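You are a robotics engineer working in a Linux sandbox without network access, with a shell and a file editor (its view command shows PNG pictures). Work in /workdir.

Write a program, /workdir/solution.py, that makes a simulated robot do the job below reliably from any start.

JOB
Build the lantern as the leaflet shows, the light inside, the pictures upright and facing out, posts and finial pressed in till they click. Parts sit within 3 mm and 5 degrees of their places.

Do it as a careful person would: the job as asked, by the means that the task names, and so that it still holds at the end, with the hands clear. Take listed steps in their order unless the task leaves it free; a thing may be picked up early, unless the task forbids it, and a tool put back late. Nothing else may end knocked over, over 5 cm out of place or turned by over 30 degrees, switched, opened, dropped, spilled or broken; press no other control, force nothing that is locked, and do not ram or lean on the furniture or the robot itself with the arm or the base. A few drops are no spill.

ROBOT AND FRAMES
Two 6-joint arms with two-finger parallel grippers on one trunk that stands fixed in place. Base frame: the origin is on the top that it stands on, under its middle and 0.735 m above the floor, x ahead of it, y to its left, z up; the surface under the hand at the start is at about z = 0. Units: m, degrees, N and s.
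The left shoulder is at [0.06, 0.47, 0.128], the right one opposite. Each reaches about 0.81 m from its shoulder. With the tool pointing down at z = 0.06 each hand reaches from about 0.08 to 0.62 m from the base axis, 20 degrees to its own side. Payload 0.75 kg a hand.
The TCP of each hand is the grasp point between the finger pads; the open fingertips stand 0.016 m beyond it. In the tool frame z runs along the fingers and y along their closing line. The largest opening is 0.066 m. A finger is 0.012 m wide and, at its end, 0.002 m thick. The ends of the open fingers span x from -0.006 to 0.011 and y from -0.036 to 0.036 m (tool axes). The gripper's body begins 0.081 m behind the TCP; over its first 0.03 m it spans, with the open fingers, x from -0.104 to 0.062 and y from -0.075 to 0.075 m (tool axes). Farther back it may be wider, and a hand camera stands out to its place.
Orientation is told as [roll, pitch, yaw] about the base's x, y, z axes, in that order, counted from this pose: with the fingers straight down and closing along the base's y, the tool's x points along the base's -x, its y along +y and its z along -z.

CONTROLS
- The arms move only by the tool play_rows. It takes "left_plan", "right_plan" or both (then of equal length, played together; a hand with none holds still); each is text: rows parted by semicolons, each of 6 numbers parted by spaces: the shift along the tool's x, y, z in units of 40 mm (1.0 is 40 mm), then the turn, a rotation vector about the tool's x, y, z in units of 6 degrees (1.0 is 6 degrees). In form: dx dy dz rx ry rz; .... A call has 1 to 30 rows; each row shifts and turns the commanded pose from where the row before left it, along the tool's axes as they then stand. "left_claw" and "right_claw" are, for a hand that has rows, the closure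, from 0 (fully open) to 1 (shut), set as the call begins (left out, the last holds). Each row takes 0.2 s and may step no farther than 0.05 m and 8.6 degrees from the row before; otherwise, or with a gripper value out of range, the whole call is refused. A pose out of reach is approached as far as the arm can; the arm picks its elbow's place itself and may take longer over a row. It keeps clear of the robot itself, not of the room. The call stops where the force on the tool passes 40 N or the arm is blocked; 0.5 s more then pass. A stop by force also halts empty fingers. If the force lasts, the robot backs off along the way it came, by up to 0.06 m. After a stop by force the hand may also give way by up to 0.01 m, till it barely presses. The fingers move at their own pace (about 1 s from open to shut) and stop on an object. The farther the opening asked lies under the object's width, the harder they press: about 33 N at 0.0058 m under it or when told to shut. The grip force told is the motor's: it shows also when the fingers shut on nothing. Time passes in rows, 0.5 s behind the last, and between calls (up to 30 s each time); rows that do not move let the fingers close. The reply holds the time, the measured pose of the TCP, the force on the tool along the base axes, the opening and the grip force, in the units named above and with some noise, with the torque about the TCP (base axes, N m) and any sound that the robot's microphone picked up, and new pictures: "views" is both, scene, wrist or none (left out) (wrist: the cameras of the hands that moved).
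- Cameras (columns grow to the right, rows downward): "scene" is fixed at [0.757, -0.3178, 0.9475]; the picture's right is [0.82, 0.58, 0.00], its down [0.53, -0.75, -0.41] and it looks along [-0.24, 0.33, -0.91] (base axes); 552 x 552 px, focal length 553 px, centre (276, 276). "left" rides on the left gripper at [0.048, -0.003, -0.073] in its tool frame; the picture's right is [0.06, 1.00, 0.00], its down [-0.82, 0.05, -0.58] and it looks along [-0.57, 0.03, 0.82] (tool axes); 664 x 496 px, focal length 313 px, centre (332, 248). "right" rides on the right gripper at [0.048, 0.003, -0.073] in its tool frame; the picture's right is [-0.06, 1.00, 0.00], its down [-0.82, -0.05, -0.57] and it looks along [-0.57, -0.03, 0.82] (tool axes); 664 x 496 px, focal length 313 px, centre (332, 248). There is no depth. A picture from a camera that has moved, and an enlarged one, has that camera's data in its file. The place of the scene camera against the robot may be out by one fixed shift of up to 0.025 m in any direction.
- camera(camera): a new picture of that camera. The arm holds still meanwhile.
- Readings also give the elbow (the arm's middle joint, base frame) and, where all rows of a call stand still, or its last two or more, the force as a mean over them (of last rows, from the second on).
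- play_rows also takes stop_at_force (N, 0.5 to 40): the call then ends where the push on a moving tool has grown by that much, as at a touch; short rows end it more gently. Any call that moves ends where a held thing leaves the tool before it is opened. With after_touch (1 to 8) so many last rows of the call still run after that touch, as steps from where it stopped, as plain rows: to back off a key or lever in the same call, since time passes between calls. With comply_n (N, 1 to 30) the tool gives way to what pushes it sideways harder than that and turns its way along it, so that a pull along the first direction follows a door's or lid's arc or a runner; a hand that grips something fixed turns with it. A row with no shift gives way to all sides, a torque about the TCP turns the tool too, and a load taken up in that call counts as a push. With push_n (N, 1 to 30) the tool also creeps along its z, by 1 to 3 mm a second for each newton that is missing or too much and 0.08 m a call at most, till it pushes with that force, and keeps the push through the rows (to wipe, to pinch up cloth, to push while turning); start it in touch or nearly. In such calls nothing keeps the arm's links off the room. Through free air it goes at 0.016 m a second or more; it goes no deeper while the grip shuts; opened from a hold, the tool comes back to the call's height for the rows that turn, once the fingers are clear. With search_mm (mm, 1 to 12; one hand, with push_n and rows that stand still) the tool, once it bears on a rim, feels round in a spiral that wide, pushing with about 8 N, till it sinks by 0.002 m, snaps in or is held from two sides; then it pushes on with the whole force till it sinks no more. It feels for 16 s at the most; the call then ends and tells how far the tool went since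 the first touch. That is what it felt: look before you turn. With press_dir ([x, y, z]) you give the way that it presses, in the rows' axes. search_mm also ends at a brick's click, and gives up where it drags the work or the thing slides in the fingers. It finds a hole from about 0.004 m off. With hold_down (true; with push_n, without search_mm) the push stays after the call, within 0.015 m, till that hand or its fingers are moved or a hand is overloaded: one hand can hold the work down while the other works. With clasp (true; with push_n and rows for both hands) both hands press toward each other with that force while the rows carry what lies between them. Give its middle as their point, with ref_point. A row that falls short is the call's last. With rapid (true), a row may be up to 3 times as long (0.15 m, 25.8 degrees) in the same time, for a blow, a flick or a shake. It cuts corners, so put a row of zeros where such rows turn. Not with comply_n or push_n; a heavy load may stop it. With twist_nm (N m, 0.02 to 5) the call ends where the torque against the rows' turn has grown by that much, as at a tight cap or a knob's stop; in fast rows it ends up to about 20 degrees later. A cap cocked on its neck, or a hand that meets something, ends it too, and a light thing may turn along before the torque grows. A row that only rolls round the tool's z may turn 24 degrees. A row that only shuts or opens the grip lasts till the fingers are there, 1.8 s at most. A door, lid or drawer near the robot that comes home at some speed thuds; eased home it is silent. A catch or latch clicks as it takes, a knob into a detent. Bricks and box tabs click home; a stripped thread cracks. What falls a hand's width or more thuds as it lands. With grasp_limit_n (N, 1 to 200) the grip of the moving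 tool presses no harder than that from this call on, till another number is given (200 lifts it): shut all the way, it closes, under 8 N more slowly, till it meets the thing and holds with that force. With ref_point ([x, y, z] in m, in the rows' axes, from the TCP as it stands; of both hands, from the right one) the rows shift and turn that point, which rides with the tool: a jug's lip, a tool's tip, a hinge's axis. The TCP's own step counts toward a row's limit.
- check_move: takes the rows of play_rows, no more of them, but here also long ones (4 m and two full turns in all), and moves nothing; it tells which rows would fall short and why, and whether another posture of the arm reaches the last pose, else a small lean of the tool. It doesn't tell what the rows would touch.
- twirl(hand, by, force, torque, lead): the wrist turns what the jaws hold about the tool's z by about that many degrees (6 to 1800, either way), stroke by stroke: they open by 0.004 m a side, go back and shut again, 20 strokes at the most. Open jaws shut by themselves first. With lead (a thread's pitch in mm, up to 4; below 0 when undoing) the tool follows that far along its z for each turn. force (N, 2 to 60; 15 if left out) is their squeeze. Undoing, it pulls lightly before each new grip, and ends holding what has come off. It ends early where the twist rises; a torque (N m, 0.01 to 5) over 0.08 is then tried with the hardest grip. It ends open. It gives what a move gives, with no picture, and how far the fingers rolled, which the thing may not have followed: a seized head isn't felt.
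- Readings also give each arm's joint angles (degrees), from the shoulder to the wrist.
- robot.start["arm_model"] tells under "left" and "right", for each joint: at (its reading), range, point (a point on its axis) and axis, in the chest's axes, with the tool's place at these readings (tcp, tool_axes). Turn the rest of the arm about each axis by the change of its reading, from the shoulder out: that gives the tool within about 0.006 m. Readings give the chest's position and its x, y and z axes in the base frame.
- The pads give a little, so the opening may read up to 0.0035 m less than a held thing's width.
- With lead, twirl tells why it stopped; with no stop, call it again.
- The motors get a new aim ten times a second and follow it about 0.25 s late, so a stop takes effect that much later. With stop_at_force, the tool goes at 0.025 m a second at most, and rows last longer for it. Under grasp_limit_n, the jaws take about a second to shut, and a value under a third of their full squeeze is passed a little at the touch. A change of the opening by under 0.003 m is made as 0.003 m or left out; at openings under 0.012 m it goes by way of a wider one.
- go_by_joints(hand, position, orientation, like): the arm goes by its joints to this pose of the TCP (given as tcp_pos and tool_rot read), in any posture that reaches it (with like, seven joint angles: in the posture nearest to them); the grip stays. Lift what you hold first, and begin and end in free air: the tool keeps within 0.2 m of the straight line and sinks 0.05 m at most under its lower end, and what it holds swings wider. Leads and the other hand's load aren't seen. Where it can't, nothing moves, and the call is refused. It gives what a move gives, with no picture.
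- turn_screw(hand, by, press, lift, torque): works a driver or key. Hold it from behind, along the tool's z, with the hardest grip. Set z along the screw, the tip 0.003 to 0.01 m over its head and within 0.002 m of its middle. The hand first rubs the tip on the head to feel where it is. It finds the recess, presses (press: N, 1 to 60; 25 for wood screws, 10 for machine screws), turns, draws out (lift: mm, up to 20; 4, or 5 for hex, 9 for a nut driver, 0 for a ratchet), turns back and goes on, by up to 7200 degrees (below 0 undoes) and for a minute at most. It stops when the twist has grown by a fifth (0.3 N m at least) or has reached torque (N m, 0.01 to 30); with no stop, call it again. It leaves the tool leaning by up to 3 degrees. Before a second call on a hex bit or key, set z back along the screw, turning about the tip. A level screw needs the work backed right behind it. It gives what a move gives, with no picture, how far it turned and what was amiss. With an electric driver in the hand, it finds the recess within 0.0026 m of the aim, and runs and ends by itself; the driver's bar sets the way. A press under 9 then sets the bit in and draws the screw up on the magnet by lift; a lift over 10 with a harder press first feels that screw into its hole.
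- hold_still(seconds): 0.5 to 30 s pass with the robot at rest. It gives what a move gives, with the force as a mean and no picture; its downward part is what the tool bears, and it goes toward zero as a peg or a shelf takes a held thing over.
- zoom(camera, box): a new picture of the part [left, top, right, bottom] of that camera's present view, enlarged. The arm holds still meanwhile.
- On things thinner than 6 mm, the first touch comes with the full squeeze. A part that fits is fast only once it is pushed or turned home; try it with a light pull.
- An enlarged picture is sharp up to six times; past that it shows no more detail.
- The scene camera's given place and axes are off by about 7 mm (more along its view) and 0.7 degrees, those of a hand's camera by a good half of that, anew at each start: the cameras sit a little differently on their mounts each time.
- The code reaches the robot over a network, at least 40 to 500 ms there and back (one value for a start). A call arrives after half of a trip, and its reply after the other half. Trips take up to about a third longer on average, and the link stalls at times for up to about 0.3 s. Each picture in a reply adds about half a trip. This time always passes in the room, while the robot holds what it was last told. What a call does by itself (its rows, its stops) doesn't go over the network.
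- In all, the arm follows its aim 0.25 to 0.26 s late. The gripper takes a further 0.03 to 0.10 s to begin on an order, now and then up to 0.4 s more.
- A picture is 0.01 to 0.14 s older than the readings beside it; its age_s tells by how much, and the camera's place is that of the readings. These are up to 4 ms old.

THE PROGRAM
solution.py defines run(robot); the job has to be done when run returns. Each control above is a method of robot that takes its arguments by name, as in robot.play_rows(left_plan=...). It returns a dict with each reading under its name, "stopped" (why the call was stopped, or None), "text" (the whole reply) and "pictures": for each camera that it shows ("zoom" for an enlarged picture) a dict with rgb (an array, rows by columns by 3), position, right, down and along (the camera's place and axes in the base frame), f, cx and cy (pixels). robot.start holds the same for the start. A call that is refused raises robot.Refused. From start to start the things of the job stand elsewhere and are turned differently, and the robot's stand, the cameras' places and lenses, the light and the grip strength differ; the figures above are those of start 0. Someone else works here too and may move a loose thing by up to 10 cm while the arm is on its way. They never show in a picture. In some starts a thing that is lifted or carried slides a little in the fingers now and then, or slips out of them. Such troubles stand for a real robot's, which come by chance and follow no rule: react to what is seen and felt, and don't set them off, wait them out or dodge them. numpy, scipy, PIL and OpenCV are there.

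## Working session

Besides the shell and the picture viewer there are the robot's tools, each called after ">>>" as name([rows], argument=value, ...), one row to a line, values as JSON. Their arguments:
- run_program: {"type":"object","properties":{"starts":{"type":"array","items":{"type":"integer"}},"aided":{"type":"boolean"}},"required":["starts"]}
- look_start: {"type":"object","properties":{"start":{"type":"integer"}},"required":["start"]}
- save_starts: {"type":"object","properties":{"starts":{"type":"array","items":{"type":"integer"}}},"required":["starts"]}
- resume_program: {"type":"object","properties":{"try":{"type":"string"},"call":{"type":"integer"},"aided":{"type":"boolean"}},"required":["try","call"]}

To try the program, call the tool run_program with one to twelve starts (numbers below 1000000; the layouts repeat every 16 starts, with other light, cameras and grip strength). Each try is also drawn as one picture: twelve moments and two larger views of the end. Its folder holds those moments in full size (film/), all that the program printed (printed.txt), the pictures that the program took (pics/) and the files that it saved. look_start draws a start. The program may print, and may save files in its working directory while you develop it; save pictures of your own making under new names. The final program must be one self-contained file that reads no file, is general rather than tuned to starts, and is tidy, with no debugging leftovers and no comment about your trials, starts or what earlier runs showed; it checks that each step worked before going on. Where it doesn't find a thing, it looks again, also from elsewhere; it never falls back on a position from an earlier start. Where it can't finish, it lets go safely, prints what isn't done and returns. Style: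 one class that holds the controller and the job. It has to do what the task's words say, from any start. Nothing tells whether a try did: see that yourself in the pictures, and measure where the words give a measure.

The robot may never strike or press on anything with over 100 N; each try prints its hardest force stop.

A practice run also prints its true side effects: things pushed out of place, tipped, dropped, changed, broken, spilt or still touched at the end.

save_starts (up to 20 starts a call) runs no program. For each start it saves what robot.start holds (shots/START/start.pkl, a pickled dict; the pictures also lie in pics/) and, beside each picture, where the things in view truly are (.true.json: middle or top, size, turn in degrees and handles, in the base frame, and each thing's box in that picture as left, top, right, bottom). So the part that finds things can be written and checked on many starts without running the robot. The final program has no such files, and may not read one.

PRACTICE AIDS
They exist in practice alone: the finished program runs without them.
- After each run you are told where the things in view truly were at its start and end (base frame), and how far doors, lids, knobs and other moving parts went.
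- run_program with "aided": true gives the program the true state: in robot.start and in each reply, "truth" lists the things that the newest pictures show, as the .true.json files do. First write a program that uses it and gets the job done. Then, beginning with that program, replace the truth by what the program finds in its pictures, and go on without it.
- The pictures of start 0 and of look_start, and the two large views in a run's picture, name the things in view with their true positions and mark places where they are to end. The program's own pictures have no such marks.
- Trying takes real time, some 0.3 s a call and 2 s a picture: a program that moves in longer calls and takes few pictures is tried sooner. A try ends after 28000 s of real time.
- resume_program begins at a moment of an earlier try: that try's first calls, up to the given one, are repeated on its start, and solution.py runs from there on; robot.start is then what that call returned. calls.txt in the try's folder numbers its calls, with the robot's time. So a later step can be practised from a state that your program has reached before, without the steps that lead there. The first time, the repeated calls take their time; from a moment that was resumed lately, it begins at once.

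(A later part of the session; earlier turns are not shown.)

```bash
cd /workdir && cat src/g_sight.py src/j_job.py
```

```text
    # ------------------------------------------------------------ looking

    def snap(self, camera, focus=None, radius=0.06):
        """A new view from a camera, enlarged round the focus if there is one."""
        if focus is not None:
            local, size = apply(inverse(world(camera)), focus), np.array(camera.wide.size)
            half = size * np.clip(radius * camera.wide.f / max(local[2], NEAR) / size.min(), 1 / 12, 1 / 2)
            middle = np.clip(pixels(camera.wide, local), half, size - half)
            box = np.round(np.r_[middle - half, middle + half]).astype(int).tolist()
            return view_of(self.call("zoom", camera=camera.name, box=box)["pictures"]["zoom"], camera)
        return view_of(self.call("camera", camera=camera.name)["pictures"][camera.name], camera)

    def close_ups(self, part, cameras, point=None):
        """Views of a part: whole ones from a hand that is at it, enlarged ones from farther off."""
        focus, views = apply(world(part), part.middle if point is None else point), []
        for camera in cameras:
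            near = np.linalg.norm(world(camera)[:3, 3] - focus) < 0.16
            views.append(self.snap(camera) if near else self.snap(camera, focus, part.radius + 0.04))
        return views

    def all_cameras(self):
        return [arm.camera for arm in self.arms] + [self.scene]

    def bodies(self):
        return self.things + [part for arm in self.arms for part in (*arm.fingers, arm.palm, arm.lens, arm.forearm)]

    def family(self, part):
        """A part with all that stands on it."""
        return [other for other in [self.base, *self.parts] if rides_on(other, part)]

    def measure(self, views, part=None, doubts=()):
        """Fits the hands, the cameras, the loose base and a part to the views, and learns the arms' errors."""
        bodies, base = self.bodies(), self.base
        frames = [arm.tool for arm in self.arms] + [self.scene, base] + ([part] if part else [])
        expected, before = [frame.at for frame in frames], [np.trace(arm.tool.cov) for arm in self.arms]
        self.scene.cov = self.scene.cov + spread(0.1, 0.02)
        base.cov = base.cov + spread((0.3, 0.3, 0.01), (0.01, 0.01, 0.3))
        for arm in self.arms:
            own = [view for view in views if view.camera is arm.camera]
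            if own and np.trace(arm.tool.cov[:3, :3]) > (1.2 * MM) ** 2:
                lock_on(own, bodies, arm.tool, [t for t in self.things if t is not arm.held], widening(arm.tool.cov))
        if np.trace(base.cov[:3, :3]) > (1.5 * MM) ** 2 and not base.lost:
            lock_on(views, bodies, base, self.family(base), widening(base.cov))
        if part:
            lock_on(views, bodies, part, [part], [doubt(part, *each) for each in doubts], part.good)
        result = fit(views, bodies, [(frame, at, frame.cov + spread(0.02, 0.01)) for frame, at in zip(frames, expected)])
        for k, frame in enumerate(frames):
            frame.cov = result.cov[6 * k:6 * k + 6, 6 * k:6 * k + 6]
        share, length = support(result, self.family(base))
        if length > 60 and share < 0.6:
            base.lost = True
            raise RuntimeError("the base is not where it was")
        for arm, unsure in zip(self.arms, before):
            if any(view.camera is arm.camera for view in views) and np.trace(arm.tool.cov) < 0.8 * unsure:
                error, noise = step_between(arm.read, arm.tool.at), arm.tool.cov + spread(0.05, 0.02)
                arm.sights = (arm.sights + [(posture(arm.shoulder, arm.q, arm.mileage), error, noise)])[-70:]
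                arm.errors = error_model(arm.sights)
        return result

    def sees(self, part, views, doubts):
        """Measures a part, and tells whether it is there; one that is hidden is taken to be."""
        expected = part.at
        if glance(views, self.bodies(), part, [part])[1] < HIDDEN:
            self.measure(views)
            return True
        there = support(self.measure(views, part, doubts), [part])[0] > FOUND
        if not there:
            part.at = expected
        return there

    # ------------------------------------------------------------ watching with a free hand

    @staticmethod
    def lookouts(arm, focus):
        """Tool poses from which the hand's camera has the focus clear of its fingers."""
        mount = arm.camera.at
        sight = mount[:3, :3] @ unit((0, -0.33, 1))
        pitch = np.arctan2(sight[0], sight[2])
        for bearing, rise, distance, roll in itertools.product(
                range(0, 360, 15), (25, 35, 48, 62), (0.2, 0.27, 0.35), (0, 90, 180, 270)):
            rot = about_z(bearing * DEG) @ about_y((90 + rise) * DEG) @ about_z(roll * DEG)
            eye = focus - distance * rot[:, 2]
            rot = rot @ about_y(-pitch)
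            yield pose(eye - rot @ mount[:3, 3], rot)

    def watch(self, arm, focus, busy=()):
        """Puts the hand where its camera sees the focus past all things and past the other arm at its busy poses."""
        other, camera = self.other(arm), arm.camera
        crowd = np.vstack([self.filled(other, tool) for tool in [other.tool.at, *busy]])
        blinds = np.vstack([self.filled(other, tool) for tool in busy or [other.tool.at]])
        space, now = self.space(arm, others=crowd), joints_for(arm.shoulder, arm.tool.at)
        scene_line, tries, rated = unit(focus - self.scene.at[:3, 3]), [], []
        for tool in [arm.tool.at, *self.lookouts(arm, focus)]:
            q, eye = joints_for(arm.shoulder, tool), tool @ camera.at
            line, (u, v) = focus - eye[:3, 3], pixels(camera.wide, apply(inverse(eye), focus)) / camera.wide.size
            if in_range(q, 3 * DEG) and abs(u - 0.5) < 0.3 and 0.08 < v < 0.36 and line @ eye[:3, 2] > 0.1:
                effort = 0.3 * strain(q) + 0.8 * span(now, q) + 0.4 * (tool is not arm.tool.at)
                tries.append((effort + 2 * np.linalg.norm(line) + 3 * (unit(line) @ scene_line) ** 2, tool, q, line))
        for cost, tool, q, line in sorted(tries, key=FIRST):
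            if len(rated) > 5 and cost > min(rated, key=FIRST)[0]:
                break
            if self.room(space, q) > 0.035:
                ray = np.c_[focus - np.outer(np.linspace(0.03, 0.2, 18), unit(line)), np.zeros(18)]
                free = min(gaps(ray, space.boxes).min(), gap_between(ray, blinds) + 0.005)
                rated.append((cost + 3 * np.clip(1 - free / 0.012, 0, 1.5), tool))
        tool = min(rated, key=FIRST)[1] if rated else self.parking(arm)
        if tool is not arm.tool.at:
            self.travel(arm, tool)
            self.rest(arm)
            self.measure([self.snap(camera)])

    # ------------------------------------------------------------ finding the kit

    def set_kit(self):
        """Makes the model of the board and what stands on it; the leaflet's stand is a slope behind it."""
        self.board = board = thing("board", np.eye(4))
        self.base = thing("base", pose(Z * 18 * MM), board)
        self.base.cov = spread((0.5, 0.5, 0.02), (0.02, 0.02, 0.5))
        self.posts = [thing("post", pose(np.r_[at, 11] * MM), board) for at in POST_HOLDERS]
        self.panels = [thing("panel", pose(np.r_[at, 0] * MM), board) for at in PANEL_RACKS]
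        self.puck, self.roof, self.finial = (thing(name, np.eye(4), board) for name in ("puck", "roof", "finial"))
        self.parts = [self.puck, *self.posts, *self.panels, self.roof, self.finial]
        self.kit = [board, self.base, *self.posts, *self.panels]
        self.kit += [thing("holder", pose(np.r_[at, 0] * MM), board) for at in POST_HOLDERS + [FINIAL_HOLDER]]
        self.kit += [thing("rack", pose(np.r_[at, 0] * MM), board) for at in PANEL_RACKS]
        self.leaflet = thing("leaflet", pose((-0.195, 0, -BOARD_TOP), about_y(-27.5 * DEG)), board)

    def calibrate_camera(self, arm):
        """Finds how the hand's camera sits on its mount from the outline of the fingers."""
        camera, prior = arm.camera, (arm.camera, arm.camera.at, arm.camera.cov)
        views = [view_of(self.robot.start["pictures"][arm.name], camera), self.snap(camera)]
        coarse(views, arm.fingers, camera, camera.cov)
        fit(views, arm.fingers, [prior], (12, 6, 4))

    def blobs(self, view, part):
        """Where patches of the part's colour lie that the model does not explain, the best in size first."""
        green, gold, wood = hues(view.rgb)
        light = view.rgb.mean(axis=2)
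        mask = {GREEN: green, GOLD: gold * (light > 35), WHITE: (1 - green) * (1 - wood) * (light > 150)}[part.tone] > 0.5
        bodies = self.bodies()
        drawn, leaflet = render(view, bodies), [k for k, body in enumerate(bodies) if body is self.leaflet]
        explained = np.isin(drawn.tone[drawn.face], (part.tone, HOLE)) | np.isin(drawn.body[drawn.face], leaflet)
        mask &= ~ndimage.binary_dilation(explained, iterations=2)
        labels, _ = ndimage.label(ndimage.binary_dilation(mask, iterations=2))
        camera, found = world(view.camera), []
        for k, box in enumerate(ndimage.find_objects(labels)):
            rows, columns = np.nonzero((labels[box] == k + 1) & mask[box])
            middle = columns.mean() + box[1].start, rows.mean() + box[0].start
            ray = camera[:3, :3] @ np.r_[(middle - view.centre) / view.f, 1]
            depth = (0.025 - camera[2, 3]) / min(ray[2], -1e-3)
            place, size = camera[:3, 3] + depth * ray, len(rows) * (depth / view.f) ** 2
            if 0.2 < place[0] < 0.74 and abs(place[1]) < 0.6 and part.area / 8 < size < part.area * 6:
                found.append((abs(np.log(size / part.area)), place))
        return [place for _, place in sorted(found, key=FIRST)]

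    def find_kit(self):
        """Finds the board by the green base on it, and ties the world frame to it."""
        board, kit = self.board, self.kit
        bodies, scene = self.bodies() + kit, (self.scene, self.scene.at, self.scene.cov)
        view, tries = self.snap(self.scene, (0.38, -0.04, 0), 0.45), []
        for place in self.blobs(view, self.base)[:5]:
            board.at = pose((*place[:2], BOARD_TOP))
            coarse([view], bodies, board, spread((12, 12, 8), (0.7, 0.7, 5)))
            tries.append((support(fit([view], bodies, [(board, board.at, spread(10, 2))]), kit)[0], board.at))
        share, seen = max(tries, key=FIRST, default=(0, None))
        if share < 0.4:
            return False
        board.at = pose((*seen[:2, 3], BOARD_TOP), about_z(np.arctan2(seen[1, 0], seen[0, 0])))
        self.scene.at = board.at @ inverse(seen) @ self.scene.at
        self.scene.cov = fit([view], bodies, [scene, (board, board.at, spread((15, 15, 0.01), (0.01, 0.01, 6)))]).cov[:6, :6]
        fit([view], bodies, [scene])
        self.things, leaflet = kit + [self.leaflet], self.leaflet
        if lock_on([view], self.bodies(), leaflet, [leaflet], widening(spread((15, 20, 1), (0.2, 0.5, 3))), 0.7) < 0.4:
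            leaflet.boxes = leaflet.boxes + (0.015, 0, 0, 0.015, 0.03, 0, 0)
        leaflet.tracked = False
        return True

    def face_panel(self, panel):
        """Measures how a panel leans in its rack, and turns its model so that x points out of the picture."""
        view, = self.close_ups(panel, [self.scene])
        self.sees(panel, [view], [((0.4, 1, 0.2), (0.2, 5, 0.5))])
        bodies = self.bodies()
        drawn = render(view, bodies)
        face = np.isin(drawn.body[drawn.face], [k for k, body in enumerate(bodies) if body is panel])
        light = view.rgb.mean(axis=2)[ndimage.binary_erosion(face, iterations=12)]
        if len(light) > 2000:
            pictured = np.percentile(light, 3) < 0.75 * np.percentile(light, 80)
            if pictured != (apply(inverse(world(panel)), self.scene.at[:3, 3])[0] > 0):
                panel.at = panel.at @ pose(rot=about_z(np.pi))
        panel.home = panel.at

    def find_hands(self):
        """Lets each hand look at the base from high up, and moves the world frame to where the arms have it."""
        for arm in self.arms:
            side = np.sign(arm.shoulder[1])
            rot = about_z(side * 90 * DEG) @ about_y(40 * DEG) @ about_z(np.pi) @ DOWN
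            self.travel(arm, pose(self.board.at[:3, 3] + (-0.03, side * 0.17, 0.2), rot))
            self.measure([self.snap(arm.camera)])
        shift = np.mean([step_between(arm.tool.at, arm.read) for arm in self.arms], axis=0) * (1, 1, 0, 0, 0, 0)
        for frame in (self.board, self.scene):
            frame.at = nudged(frame.at, shift)
        for arm in self.arms:
            arm.sights = [(at, error + shift, noise) for at, error, noise in arm.sights]
            arm.errors = error_model(arm.sights) if arm.sights else None
        self.sense()

    # ------------------------------------------------------------ finding loose parts

    def recognise(self, part, place, views):
        """Tries the ways a part can rest at about this place, and keeps the one that the views bear out best."""
        family, tries = self.family(part), []
        bodies = [body for body in self.bodies() if not rides_on(body, part)] + family
        tools = [(arm.tool, arm.tool.at, arm.tool.cov) for arm in self.arms if arm.camera is views[0].camera]
        floor = BOARD_TOP * (np.abs(apply(inverse(self.board.at), place)[:2]) < (0.15, 0.3)).all()
        ray, cov = world(views[0].camera)[:3, 3] - place, spread(5 + 40 * part.radius, (10, 10, 14))
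        for tilt, height, yaws in part.rests:
            middle = place + ray * (floor + height * MM - place[2]) / ray[2]
            for yaw in yaws:
                at = pose(middle, about_z(yaw * DEG) @ about_y(tilt * DEG)) @ pose(-part.middle)
                part.at = expected = inverse(self.board.at) @ at
                coarse(views, bodies, part, cov)
                share, length = support(fit(views, bodies, [(part, expected, cov), *tools]), family)
                tries.append((evidence(share, length), share * (length > HIDDEN), part.at))
                for tool, at, _ in tools:
                    tool.at = at
        _, share, part.at = max(tries, key=FIRST)
        part.cov = doubt(part, 2, 3)
        return share

    def spot(self, part, views):
        """Looks for a loose part in the views, and enters it in the model if it is there."""
        self.things = [item for item in self.things if not rides_on(item, part)]
        part.parent, part.lost = self.board, True
        for view in views:
            for place in self.blobs(view, part)[:4]:
                if self.recognise(part, place, [self.snap(view.camera, place, part.radius + 0.03)]) > FOUND:
                    self.things += self.family(part)
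                    part.lost = part.studied = False
                    return

    def study(self, part):
        """Looks at a part from a hand as well, since one view leaves its place and tilt in doubt."""
        place = apply(world(part), part.middle)
        arm = min(self.arms, key=lambda each: np.linalg.norm(place - each.shoulder) + bool(each.held))
        self.watch(arm, place)
        views = [self.snap(camera, place, part.radius + 0.03) for camera in (arm.camera, self.scene)]
        part.lost, part.studied = self.recognise(part, place, views) < FOUND, True

    def scene_views(self):
        middle = self.board.at[:3, 3]
        return [self.snap(self.scene, middle + (0, side * 0.22, 0), 0.3) for side in (-1, 1)]

    def search_views(self):
        """Ever more views of the table: as it is, with the arms out of the way, then from the hands."""
        yield from self.scene_views()
        for arm in self.arms:
            self.park(arm)
        yield from self.scene_views()
        for out, ahead in itertools.product((0.26, 0.08), (0.1, -0.1)):
            for arm in self.arms:
                self.watch(arm, apply(self.board.at, (ahead, np.sign(arm.shoulder[1]) * out, 0)))
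                yield self.snap(arm.camera)

    def in_place(self, part):
        """Whether the scene camera leaves the part where the model has it."""
        share, length = glance(self.close_ups(part, [self.scene]), self.bodies(), part, self.family(part))
        return length < 15 or share > 0.45

    def review(self):
        """Checks that the loose things still lie where the model has them, and looks for those that do not."""
        for part in (self.base, self.puck, self.roof, self.finial):
            if part.parent is self.board and not part.lost:
                part.lost = not self.in_place(part)
        for part in (*self.posts, *self.panels):
            if part.lost and any(item is part for item in self.things):
                part.parent, part.at = self.board, part.home
                part.lost = not self.in_place(part)
        for part in (self.base, *self.parts):
            if part.lost:
                self.spot(part, self.search_views())
        for part in (self.base, *self.parts):
            if not part.studied:
                self.study(part)

    # ------------------------------------------------------------ the job

    def recover(self):
        """After a setback, gets the hands clear of everything."""
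        self.shunned += [self.heading] if self.heading else []
        for arm in self.arms:
            if arm.held and arm.held.clicked:
                self.let_go(arm, self.base)
            elif arm.held and self.feel_hold(arm) and world(arm.held)[2, 3] < 0.18:
                self.lift(arm)
        for arm in self.arms:
            if not arm.held:
                self.park(arm)

    def persist(self, step, *arguments):
        """Carries out a step, looking round before each try; tells whether it worked."""
        self.heading, self.shunned, self.daring = None, [], 0.0
        for attempt in range(TRIES):
            try:
                if attempt:
                    with contextlib.suppress(RuntimeError):
                        self.recover()
                self.review()
                step(*arguments)
                return True
            except RuntimeError as setback:
                print(f"Setback: {setback}.")
        return False

    def survey(self):
        """Draws the arms back, and finds the kit, the hands and the loose parts."""
        for arm in self.arms:
            self.jump(arm, joints_for(arm.shoulder, shifted(arm.read, Z * 0.015)))
            self.drive(arm, arm.q + np.outer(eased(12), joints_for(arm.shoulder, self.parking(arm)) - arm.q))
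            self.rest(arm)
            self.calibrate_camera(arm)
        if not any(self.find_kit() for _ in range(3)):
            raise RuntimeError("the kit is not to be seen")
        for panel in self.panels:
            self.face_panel(panel)
        views = self.scene_views()
        for part in (self.roof, self.puck, self.finial):
            self.spot(part, views)
        with contextlib.suppress(RuntimeError):
            self.find_hands()

    def steps(self):
        """The leaflet's steps: parts that are alike, and their seats on the base."""
        return [([self.puck], [pose(-Z * 10 * MM)]),
                (self.posts, [pose(np.r_[corner, 0] * MM) for corner in CORNERS]),
                (self.panels, [pose(rot=about_z(k * np.pi / 2)) @ pose(X * PITCH * MM) for k in range(4)]),
                ([self.roof], [pose(Z * POST_BODY * MM)]),
                ([self.finial], [pose(Z * (POST_BODY + ROOF_TOP + 0.7) * MM)])]

    def next_pair(self, parts, seats):
        """The number of the seat that is hardest to fill, and the part that suits it best."""
        if len(parts) == 1:
            return 0, parts[0]
        costs = np.array([[getattr(self.plan(part, seat), "cost", 99) for part in parts] for seat in seats])
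        hardest = costs.min(axis=1).argmax()
        return hardest, parts[costs[hardest].argmin()]

    @contextlib.contextmanager
    def imagined(self, steps):
        """For a while, has the model as it will be after these steps."""
        kept = [(part, part.parent, part.at) for part in self.parts]
        for parts, seats in steps:
            for part, seat in zip(parts, seats):
                part.parent, part.at = self.base, seat
        yield
        for part, parent, at in kept:
            part.parent, part.at = parent, at

    def keep_in_reach(self):
        """Moves the finial to a better place now, if the lantern would be in the way of taking it at the end."""
        *earlier, ((part,), (seat,)) = self.steps()
        if self.holder(part):
            self.set_aside(self.holder(part))
        if part.lost:
            return
        stages = self.stages(part)
        with self.imagined(earlier):
            later = getattr(self.plan(part, seat), "cost", np.inf)
            stages = [] if later < 2 * PLAIN else self.rated(part, stages, self.endings(part, seat))
        ways = self.by_stage(part, self.beginnings(part), stages) if stages else []
        if ways and ways[0].cost + 2 < later:
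            arm = ways[0].arm
            self.take(arm, part, inverse(world(part)) @ ways[0].at @ ways[0].grip)
            self.set_aside(arm, stages)

    def assemble(self):
        self.survey()
        for parts, seats in self.steps():
            if parts[0].name in ("post", "roof"):
                self.persist(self.keep_in_reach)
            while seats:
                number, part = self.next_pair([part for part in parts if not part.seated], seats)
                if not self.persist(self.install, part, seats.pop(number)):
                    raise RuntimeError(f"the {part.name} could not be put in")

    def stand_clear(self):
        """Puts down whatever is still held, and draws both arms back."""
        for arm in self.arms:
            for _ in range(3):
                with contextlib.suppress(RuntimeError):
                    self.recover()
                    if arm.held:
                        self.set_aside(arm)
                    self.park(arm)
                    break

    def build(self):
        """Does the job, and says how it ended."""
        try:
            self.assemble()
        except RuntimeError as failure:
            print(f"Giving up: {failure}.")
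        if self.things:
            self.stand_clear()
        undone = [part.name for part in self.parts if not (part.seated and self.in_place(part))]
        print("Not in place: " + ", ".join(undone) + "." if undone else "The lantern is built.")


def run(robot):
    LanternBuilder(robot).build()
```

```bash
cd /workdir && cat src/h_hand.py
```

```text
    # ------------------------------------------------------------ choosing how to hold a part

    def leaving(self, space, tool):
        """The cost and the shift by which the open hand comes and goes: along the fingers, or else straight up."""
        for extra, shift in ((0, -tool[:3, 2] * BACK), (1, Z * BACK)):
            cost = extra + 0.2 * sum(self.cost(space, shifted(tool, shift * share)) for share in (0.5, 1))
            if cost < np.inf:
                return cost, shift
        return np.inf, -tool[:3, 2] * BACK

    def visit_cost(self, space, tool, rise):
        """The cost of a tool pose with its ways in and out, empty and laden."""
        total = self.cost(space, tool)
        if total < np.inf:
            total += 0.7 * self.cost(space, shifted(tool, Z * rise))
        return total + self.leaving(space, tool)[0] if total < np.inf else total

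    def space_round(self, arm, part, opening):
        """The room for a hand that opens or shuts round a part, the other arm aside."""
        space = self.space(arm, [part], part.width + opening, held=False, others=[])
        space.balls = np.vstack([space.balls, *(finger[:15] for finger in finger_pair(part.width))])
        return space

    def grips(self, part):
        """The grips of both hands in which nothing but the fingertips comes near the part."""
        boxes, balls = boxes_of([node(part.name, np.eye(4), boxes=part.boxes)]), hand_balls(part.width + OPENING)
        return [(arm, dislike, grip) for dislike, grip in GRIPS[part.name] for arm in self.arms
                if gaps(placed(grip, balls), boxes, table=False).min() > 0.5 * MM]

    def holds(self, part, at, opening, grips=None, rise=LIFT):
        """The ways to hold a part at a pose, best first; `grips` are (arm, cost so far, tool pose on the part)."""
        spaces = {arm.name: self.space_round(arm, part, opening) for arm in self.arms}
        alike = [at @ pose(rot=about_z(2 * np.pi * k / part.turns)) for k in range(part.turns)]
        found = []
        for arm, so_far, grip in sorted(self.grips(part) if grips is None else grips, key=lambda g: g[1]):
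            if any(so_far > hold.cost + 4 for hold in found):
                break
            cost, turned = min(((self.visit_cost(spaces[arm.name], p @ grip, rise), p) for p in alike),
                               key=FIRST)
            if cost < np.inf:
                found.append(SimpleNamespace(cost=cost + so_far, arm=arm, grip=grip, at=turned, then=None))
        return sorted(found, key=COST)

    def endings(self, part, seat, grips=None):
        """The ways to hold a part that bring it into a seat of the base."""
        short = SLIDE if part.name == "panel" else 0
        return self.holds(part, shifted(world(self.base) @ seat, Z * short), RELEASE, grips, part.entry + HOVER - short)

    def beginnings(self, part, onward=None):
        """The ways to hold a part where it is now, or those of them that are among the onward ones."""
        holder = self.holder(part)
        if holder:
            return [SimpleNamespace(cost=0, arm=holder, grip=inverse(part.at), at=world(part), then=None)]
        return self.holds(part, world(part), OPENING, onward and [(h.arm, h.cost, h.grip) for h in onward])

    def holder(self, part):
        return next((arm for arm in self.arms if arm.held is part), None)

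    def stages(self, part):
        """Poses on free patches of the board, in which the part could be laid down to be gripped anew."""
        boxes, (tilt, height, _) = self.space(self.arms[0], without=[part, self.board]).boxes, part.rests[0]
        grid = itertools.product(np.arange(-0.11, 0.12, 0.03), np.arange(-0.26, 0.27, 0.03), [(height + 2) * MM])
        spots = apply(self.board.at, list(grid))
        room = gaps(np.c_[spots, np.zeros(len(spots))], boxes, table=False) - part.radius
        order = np.argsort(cdist(spots, [arm.shoulder for arm in self.arms]).min(axis=1) - 10 * np.minimum(room, 0.035))
        chosen = []
        for spot in spots[order][room[order] > 0.012]:
            if all(np.linalg.norm(spot - other) > 0.08 for other in chosen):
                chosen.append(spot)
        return [pose(spot, about_z(yaw * DEG) @ about_y(tilt * DEG)) @ pose(-part.middle)
                for spot in chosen[:8] for yaw in (ALL_ROUND if tilt else [0])]

    def by_stage(self, part, firsts, stages):
        """Holds that lay the part down at one of the stages, (pose, cost from there on); `then` is that pose."""
        ways = []
        for stage, onward in stages:
            for laid in self.holds(part, stage, RELEASE, [(h.arm, h.cost, h.grip) for h in firsts[:6]])[:1]:
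                first = next(h for h in firsts if h.grip is laid.grip and h.arm is laid.arm)
                ways.append(SimpleNamespace(**vars(first) | dict(cost=laid.cost + onward + DETOUR, then=laid.at)))
        return sorted(ways, key=COST)

    def rated(self, part, stages, endings):
        """The best few stages, each with the cost of bringing the part on from there."""
        grips = [(h.arm, h.cost, h.grip) for h in endings[:10]]
        rated = [(stage, hold.cost) for stage in stages for hold in self.holds(part, stage, OPENING, grips)[:1]]
        return sorted(rated, key=lambda pair: pair[1])[:24]

    def by_hand(self, part, firsts, onward):
        """Holds from which the other hand can take the part over in an onward hold; `then` is that hold."""
        balls, ways = hand_balls(part.width + OPENING), []
        taken = [(hold, placed(hold.grip, balls)) for hold in sorted(onward, key=COST)]
        for first in firsts:
            giver, best = placed(first.grip, balls), None
            for hold, taker in taken:
                if best and best[0] <= hold.cost:
                    break
                if hold.arm is not first.arm and first.grip[:3, 2] @ hold.grip[:3, 2] < 0.6:
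                    apart = gap_between(giver, taker)
                    cost = hold.cost + 2 * np.clip(1 - (apart - 0.014) / 0.012, 0, 1) ** 2
                    if apart > 0.014 and not (best and best[0] <= cost):
                        best = cost, hold
            if best:
                ways.append(SimpleNamespace(**vars(first) | dict(cost=first.cost + best[0] + DETOUR, then=best[1])))
        return sorted(ways, key=COST)

    def plan(self, part, seat):
        """The first hold of the best way to bring a part into a seat, or None."""
        endings, holder = self.endings(part, seat), self.holder(part)
        if holder:
            ways = self.endings(part, seat, [(holder, 0, inverse(part.at))])
        else:
            ways = self.beginnings(part, endings) if endings else []
        if not ways or ways[0].cost > (PLAIN + 2 * DETOUR if holder else PLAIN):
            firsts = self.beginnings(part)
            if part.name == "panel":
                anyhow = [SimpleNamespace(cost=cost, arm=arm, grip=grip) for arm, cost, grip in self.grips(part)[::3]]
                ways += self.by_hand(part, firsts, endings + self.by_hand(part, anyhow, endings))
            elif firsts:
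                ways += self.by_stage(part, firsts, self.rated(part, self.stages(part), endings))
        return min(ways, key=COST, default=None)

    def meeting(self, giver, taker, grip):
        """A pose in the air at which one hand can take a part, in this grip, from the other."""
        part, tries = giver.held, []
        grips = (giver, inverse(part.at)), (taker, grip)
        places = self.dice.uniform((0.36, -0.1, 0.18), (0.52, 0.1, 0.32), (6000, 3))
        for place, rot in zip(places, Rotation.random(len(places), random_state=0).as_matrix()):
            at = pose(place, rot) @ pose(-part.middle)
            qs = [joints_for(arm.shoulder, at @ on_part) for arm, on_part in grips]
            if all(in_range(q, 6 * DEG) for q in qs):
                rising = sum((1 + (at @ on_part)[2, 2]) ** 2 for _, on_part in grips)
                tries.append((sum(strain(q) + 0.5 * span(arm.q, q) for q, (arm, _) in zip(qs, grips)) + rising, at))
        for _, at in sorted(tries, key=FIRST)[:200]:
            poses = [(arm, at @ on_part @ pose(-Z * back)) for arm, on_part in grips for back in (0, BACK)]
            links = [self.filled(arm, tool)[-10:] for arm, tool in poses[::2]]
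            costs = (self.cost(self.space(arm, others=[]), tool, 0.03, 0.04) for arm, tool in poses)
            if gap_between(*links) > 0.03 and all(cost < 3 for cost in costs):
                return at
        raise RuntimeError("the hands cannot meet")

    # ------------------------------------------------------------ taking and letting go

    @staticmethod
    def hang(part, parent):
        part.at, part.parent = inverse(world(parent)) @ world(part), parent

    def reach_for(self, arm, part, grip):
        """Brings the open fingers round a part, by sight."""
        tool, giver = world(part) @ grip, self.holder(part)
        away = self.leaving(self.space_round(arm, part, OPENING), tool)[1]
        if not giver:
            self.make_way(arm, [tool, shifted(tool, away), shifted(tool, Z * LIFT)])
        self.travel(arm, shifted(tool, away), **self.opening(arm, part.width + OPENING))
        cameras = self.all_cameras() if giver else [arm.camera, self.scene]
        for share, doubts in ((0.35, STRAYS), (0, [(0.7, 1), (2, 3)])):
            seen = self.sees(part, self.close_ups(part, cameras), doubts)
            if not giver and (not seen or np.linalg.norm((world(part) @ grip - tool)[:3, 3]) > 0.008):
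                part.lost = not seen
                raise RuntimeError(f"the {part.name} is not where it was")
            self.glide(arm, shifted(world(part) @ grip, away * share))
        for _ in range(2):
            if np.linalg.norm((world(part) @ grip - arm.tool.at)[:3, 3]) > 1.3 * MM:
                self.glide(arm, world(part) @ grip)

    @staticmethod
    def gripped(arm, part):
        return max(part.width - 5 * MM, 1 * MM) < arm.gap < part.width + 3 * MM

    def close_on(self, arm, part, grip):
        """Shuts the fingers, and hangs the part on the hand if they have stopped at its width."""
        self.rest(arm)
        self.claw(arm, 0)
        if not self.gripped(arm, part):
            self.withdraw(arm, part, OPENING)
            part.lost = part.parent is self.board
            raise RuntimeError(f"the fingers missed the {part.name}")
        self.hang(part, arm.tool)
        part.at = shifted(part.at, -Y * apply(part.at @ grip, PINCH)[1])
        arm.held = part

    def withdraw(self, arm, part, opening):
        self.claw(arm, part.width + opening)
        self.glide(arm, shifted(arm.tool.at, self.leaving(self.space_round(arm, part, opening), arm.tool.at)[1]))

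    def feel_hold(self, arm):
        """Tells from the opening of the fingers whether the part is still between them."""
        part = arm.held
        if not self.gripped(arm, part):
            self.hang(part, self.board)
            arm.held, part.lost = None, True
        return not part.lost

    def check_hold(self, arm, cameras, point=None):
        """Measures how a part lies in the hand; it may have slid, or slipped out."""
        part = arm.held
        views = self.close_ups(part, cameras, point)
        if not self.feel_hold(arm):
            raise RuntimeError(f"the {part.name} has left the hand")
        self.sees(part, views, SLIDES)

    def lift(self, arm):
        """Raises the held part till it is out of whatever it stood in."""
        balls, boxes, rise = placed(world(arm.held), part_balls(arm.held)), self.space(arm).boxes, LIFT
        while rise < 0.12 and gaps(balls + (0, 0, rise - 0.01, 0), boxes).min() < 0:
            rise += 0.01
        self.glide(arm, shifted(arm.tool.at, Z * rise), step=0.008)

    def take(self, arm, part, grip):
        self.reach_for(arm, part, grip)
        self.close_on(arm, part, grip)
        self.lift(arm)
        self.check_hold(arm, [arm.camera, self.scene])

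    def let_go(self, arm, parent=None):
        part, arm.held = arm.held, None
        if parent:
            self.hang(part, parent)
        self.rest(arm)
        self.withdraw(arm, part, RELEASE)

    def hand_over(self, giver, taker, grip):
        part = giver.held
        tool = self.meeting(giver, taker, grip) @ inverse(part.at)
        self.make_way(giver, [tool])
        self.travel(giver, tool)
        self.rest(giver)
        self.check_hold(giver, [giver.camera, self.scene])
        self.reach_for(taker, part, grip)
        self.close_on(taker, part, grip)
        self.let_go(giver)
        self.check_hold(taker, self.all_cameras())

    def lay_down(self, arm, at):
        part = arm.held
        tool = at @ inverse(part.at)
        self.make_way(arm, [tool, tool @ pose(-Z * BACK), shifted(tool, Z * LIFT)])
        self.travel(arm, shifted(tool, Z * LIFT))
        for height, step in ((0.01, 0.012), (0, 0.004)):
            self.check_hold(arm, [arm.camera, self.scene])
            self.glide(arm, shifted(at, Z * height) @ inverse(part.at), step, free=height > 0)
        self.let_go(arm, self.board)

    def set_aside(self, arm, stages=()):
        """Lays what the hand holds at the best of these rated stages, or else on any free patch of the board."""
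        part, holds = arm.held, self.beginnings(arm.held)
        ways = self.by_stage(part, holds, stages) or self.by_stage(part, holds, [(at, 0) for at in self.stages(part)])
        if not ways:
            self.daring = min(self.daring + 2 * MM, DARING)
            raise RuntimeError(f"there is no room to put the {part.name} down")
        self.lay_down(arm, ways[0].then)

    def fetch(self, part, seat):
        """Gets the part into a hand that can bring it to the seat; returns that hand and the seat as turned for it."""
        for _ in range(6):
            hold, holder = self.plan(part, seat), self.holder(part)
            if hold is None:
                self.daring = min(self.daring + 2 * MM, DARING)
                raise RuntimeError(f"no grip brings the {part.name} to its place")
            if not holder:
                self.take(hold.arm, part, inverse(world(part)) @ hold.at @ hold.grip)
            elif hold.then is None:
                return holder, pose(seat[:3, 3], world(self.base)[:3, :3].T @ hold.at[:3, :3])
            elif part.name == "panel":
                self.hand_over(holder, hold.then.arm, hold.then.grip)
            else:
                self.lay_down(holder, hold.then)
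                self.review()
        raise RuntimeError(f"the {part.name} does not lie well in the hand")

    # ------------------------------------------------------------ setting a part in its seat

    def tool_for(self, arm, at):
        """The tool pose that has the held part at a pose on the base."""
        return world(self.base) @ at @ inverse(arm.held.at)

    def off_seat(self, part, seat):
        """How far a part is from a pose on the base: shift and turn, in that pose's axes."""
        return step_between(np.eye(4), inverse(world(self.base) @ seat) @ world(part))

    def gauge(self, arm, at):
        """Looks at the foot of the held part with all cameras, and tells how far it is from a pose on the base."""
        self.check_hold(arm, self.all_cameras(), np.zeros(3))
        return self.off_seat(arm.held, at)

    def carry(self, arm, seat):
        """Carries the held part over its seat, with the other hand watching."""
        part = arm.held
        over, entering = (self.tool_for(arm, shifted(seat, Z * height)) for height in (part.entry + HOVER, part.entry))
        focus = apply(world(self.base), seat[:3, 3] + Z * part.entry)
        self.watch(self.other(arm), focus, [over, entering, entering @ pose(-Z * BACK)])
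        self.travel(arm, over)
        self.gauge(arm, seat)

    def enter(self, arm, poses):
        """Rehearses the descent to the first of these poses on the base, then makes it and goes on through the rest."""
        for rehearsal in range(5):
            self.land(arm, self.tool_for(arm, poses[0]))
            if np.linalg.norm(self.gauge(arm, poses[0]) * (1, 1, 0.3, 0.02, 0.02, 0.02)) < (0.5 + 0.4 * rehearsal) * MM:
                break
        self.base.cov = self.base.cov + JOLT
        self.land(arm, self.tool_for(arm, poses[0]), [self.tool_for(arm, at) for at in poses[1:]])

    def set_in(self, arm, seat):
        """Lowers the held part into its seat, and presses a post or the finial till it clicks."""
        part = arm.held
        self.enter(arm, [shifted(seat, Z * height) for height in np.arange(part.entry + 0.004, -0.002, -0.002)])
        for force in (2, 6):
            self.press(arm, [force])
            off = self.gauge(arm, seat)
            if not 3 * MM < off[2] < part.entry - 1.5 * MM or np.linalg.norm(off[:2]) > 1.5 * MM:
                break
        if not part.clicked and (off[2] > part.entry / 2 or np.linalg.norm(off[:2]) > 3 * MM):
            raise RuntimeError(f"the {part.name} caught on the rim")
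        if part.name in CLICKING and not part.clicked:
            self.press(arm, range(12, 37, 4))
        self.let_go(arm, self.base)

    def slide_in(self, arm, seat):
        """Sets one corner of a panel into a groove, leans on that post till the other is in, and lets it down."""
        part = arm.held
        side = np.sign(apply(inverse(part.at), -Z * HAND)[1])
        corner, poses = Y * side * PANEL_SIZE[1] / 2 * MM, []
        for depth, inward, slant in PANEL_ENTRY:
            at = pose(corner + Z * (part.entry - depth * MM) - Y * side * inward * MM, turn(-X * side * slant * DEG))
            poses.append(seat @ at @ pose(-corner))
        self.enter(arm, poses)
        off = self.gauge(arm, seat)
        if off[2] + abs(off[3]) * PANEL_SIZE[1] / 2 * MM > part.entry - 3 * MM or abs(off[0]) > 2 * MM:
            raise RuntimeError("the panel caught on a post")
        for height in (0.055, SLIDE):
            self.glide(arm, self.tool_for(arm, shifted(seat, Z * height)), step=0.005, free=False)
        self.let_go(arm, self.base)

    def inspect(self, part, seat):
        """Looks at a part that was let go in its seat, and tells how far above it it stands."""
        self.base.cov = self.base.cov + JOLT
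        part.at = seat
        seen = self.sees(part, self.close_ups(part, self.all_cameras()), SEATINGS)
        off = self.off_seat(part, seat)
        sits = seen and np.linalg.norm(off[:3] * (1, 1, 0.5)) < 2.5 * MM and np.linalg.norm(off[3:5]) < 4 * DEG
        if not sits and not part.clicked:
            part.lost = not seen
            raise RuntimeError(f"the {part.name} does not sit in its place")
        return off[2]

    def press_home(self, part):
        """Grips a post or the finial anew where it stands, and presses it harder."""
        for hold in self.holds(part, world(part), OPENING)[:1]:
            grip = inverse(world(part)) @ hold.at @ hold.grip
            self.reach_for(hold.arm, part, grip)
            self.close_on(hold.arm, part, grip)
            self.press(hold.arm, (10, 20, 28, 34, 48))
            self.let_go(hold.arm, self.base)

    def install(self, part, seat):
        """Brings a part into a seat of the base, and checks that it sits there."""
        if part.lost or self.base.lost:
            raise RuntimeError(f"the {part.name if part.lost else 'base'} is not to be found")
        if not part.clicked:
            arm, seat = self.fetch(part, seat)
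            self.carry(arm, seat)
            (self.slide_in if part.name == "panel" else self.set_in)(arm, seat)
        proud = self.inspect(part, seat)
        for _ in range(3):
            if part.name in CLICKING and not part.clicked:
                self.press_home(part)
                proud = self.inspect(part, seat)
        if part.name in CLICKING and not part.clicked and proud > 0.5 * MM:
            raise RuntimeError(f"the {part.name} has not clicked")
        part.at, part.seated = seat, True
```

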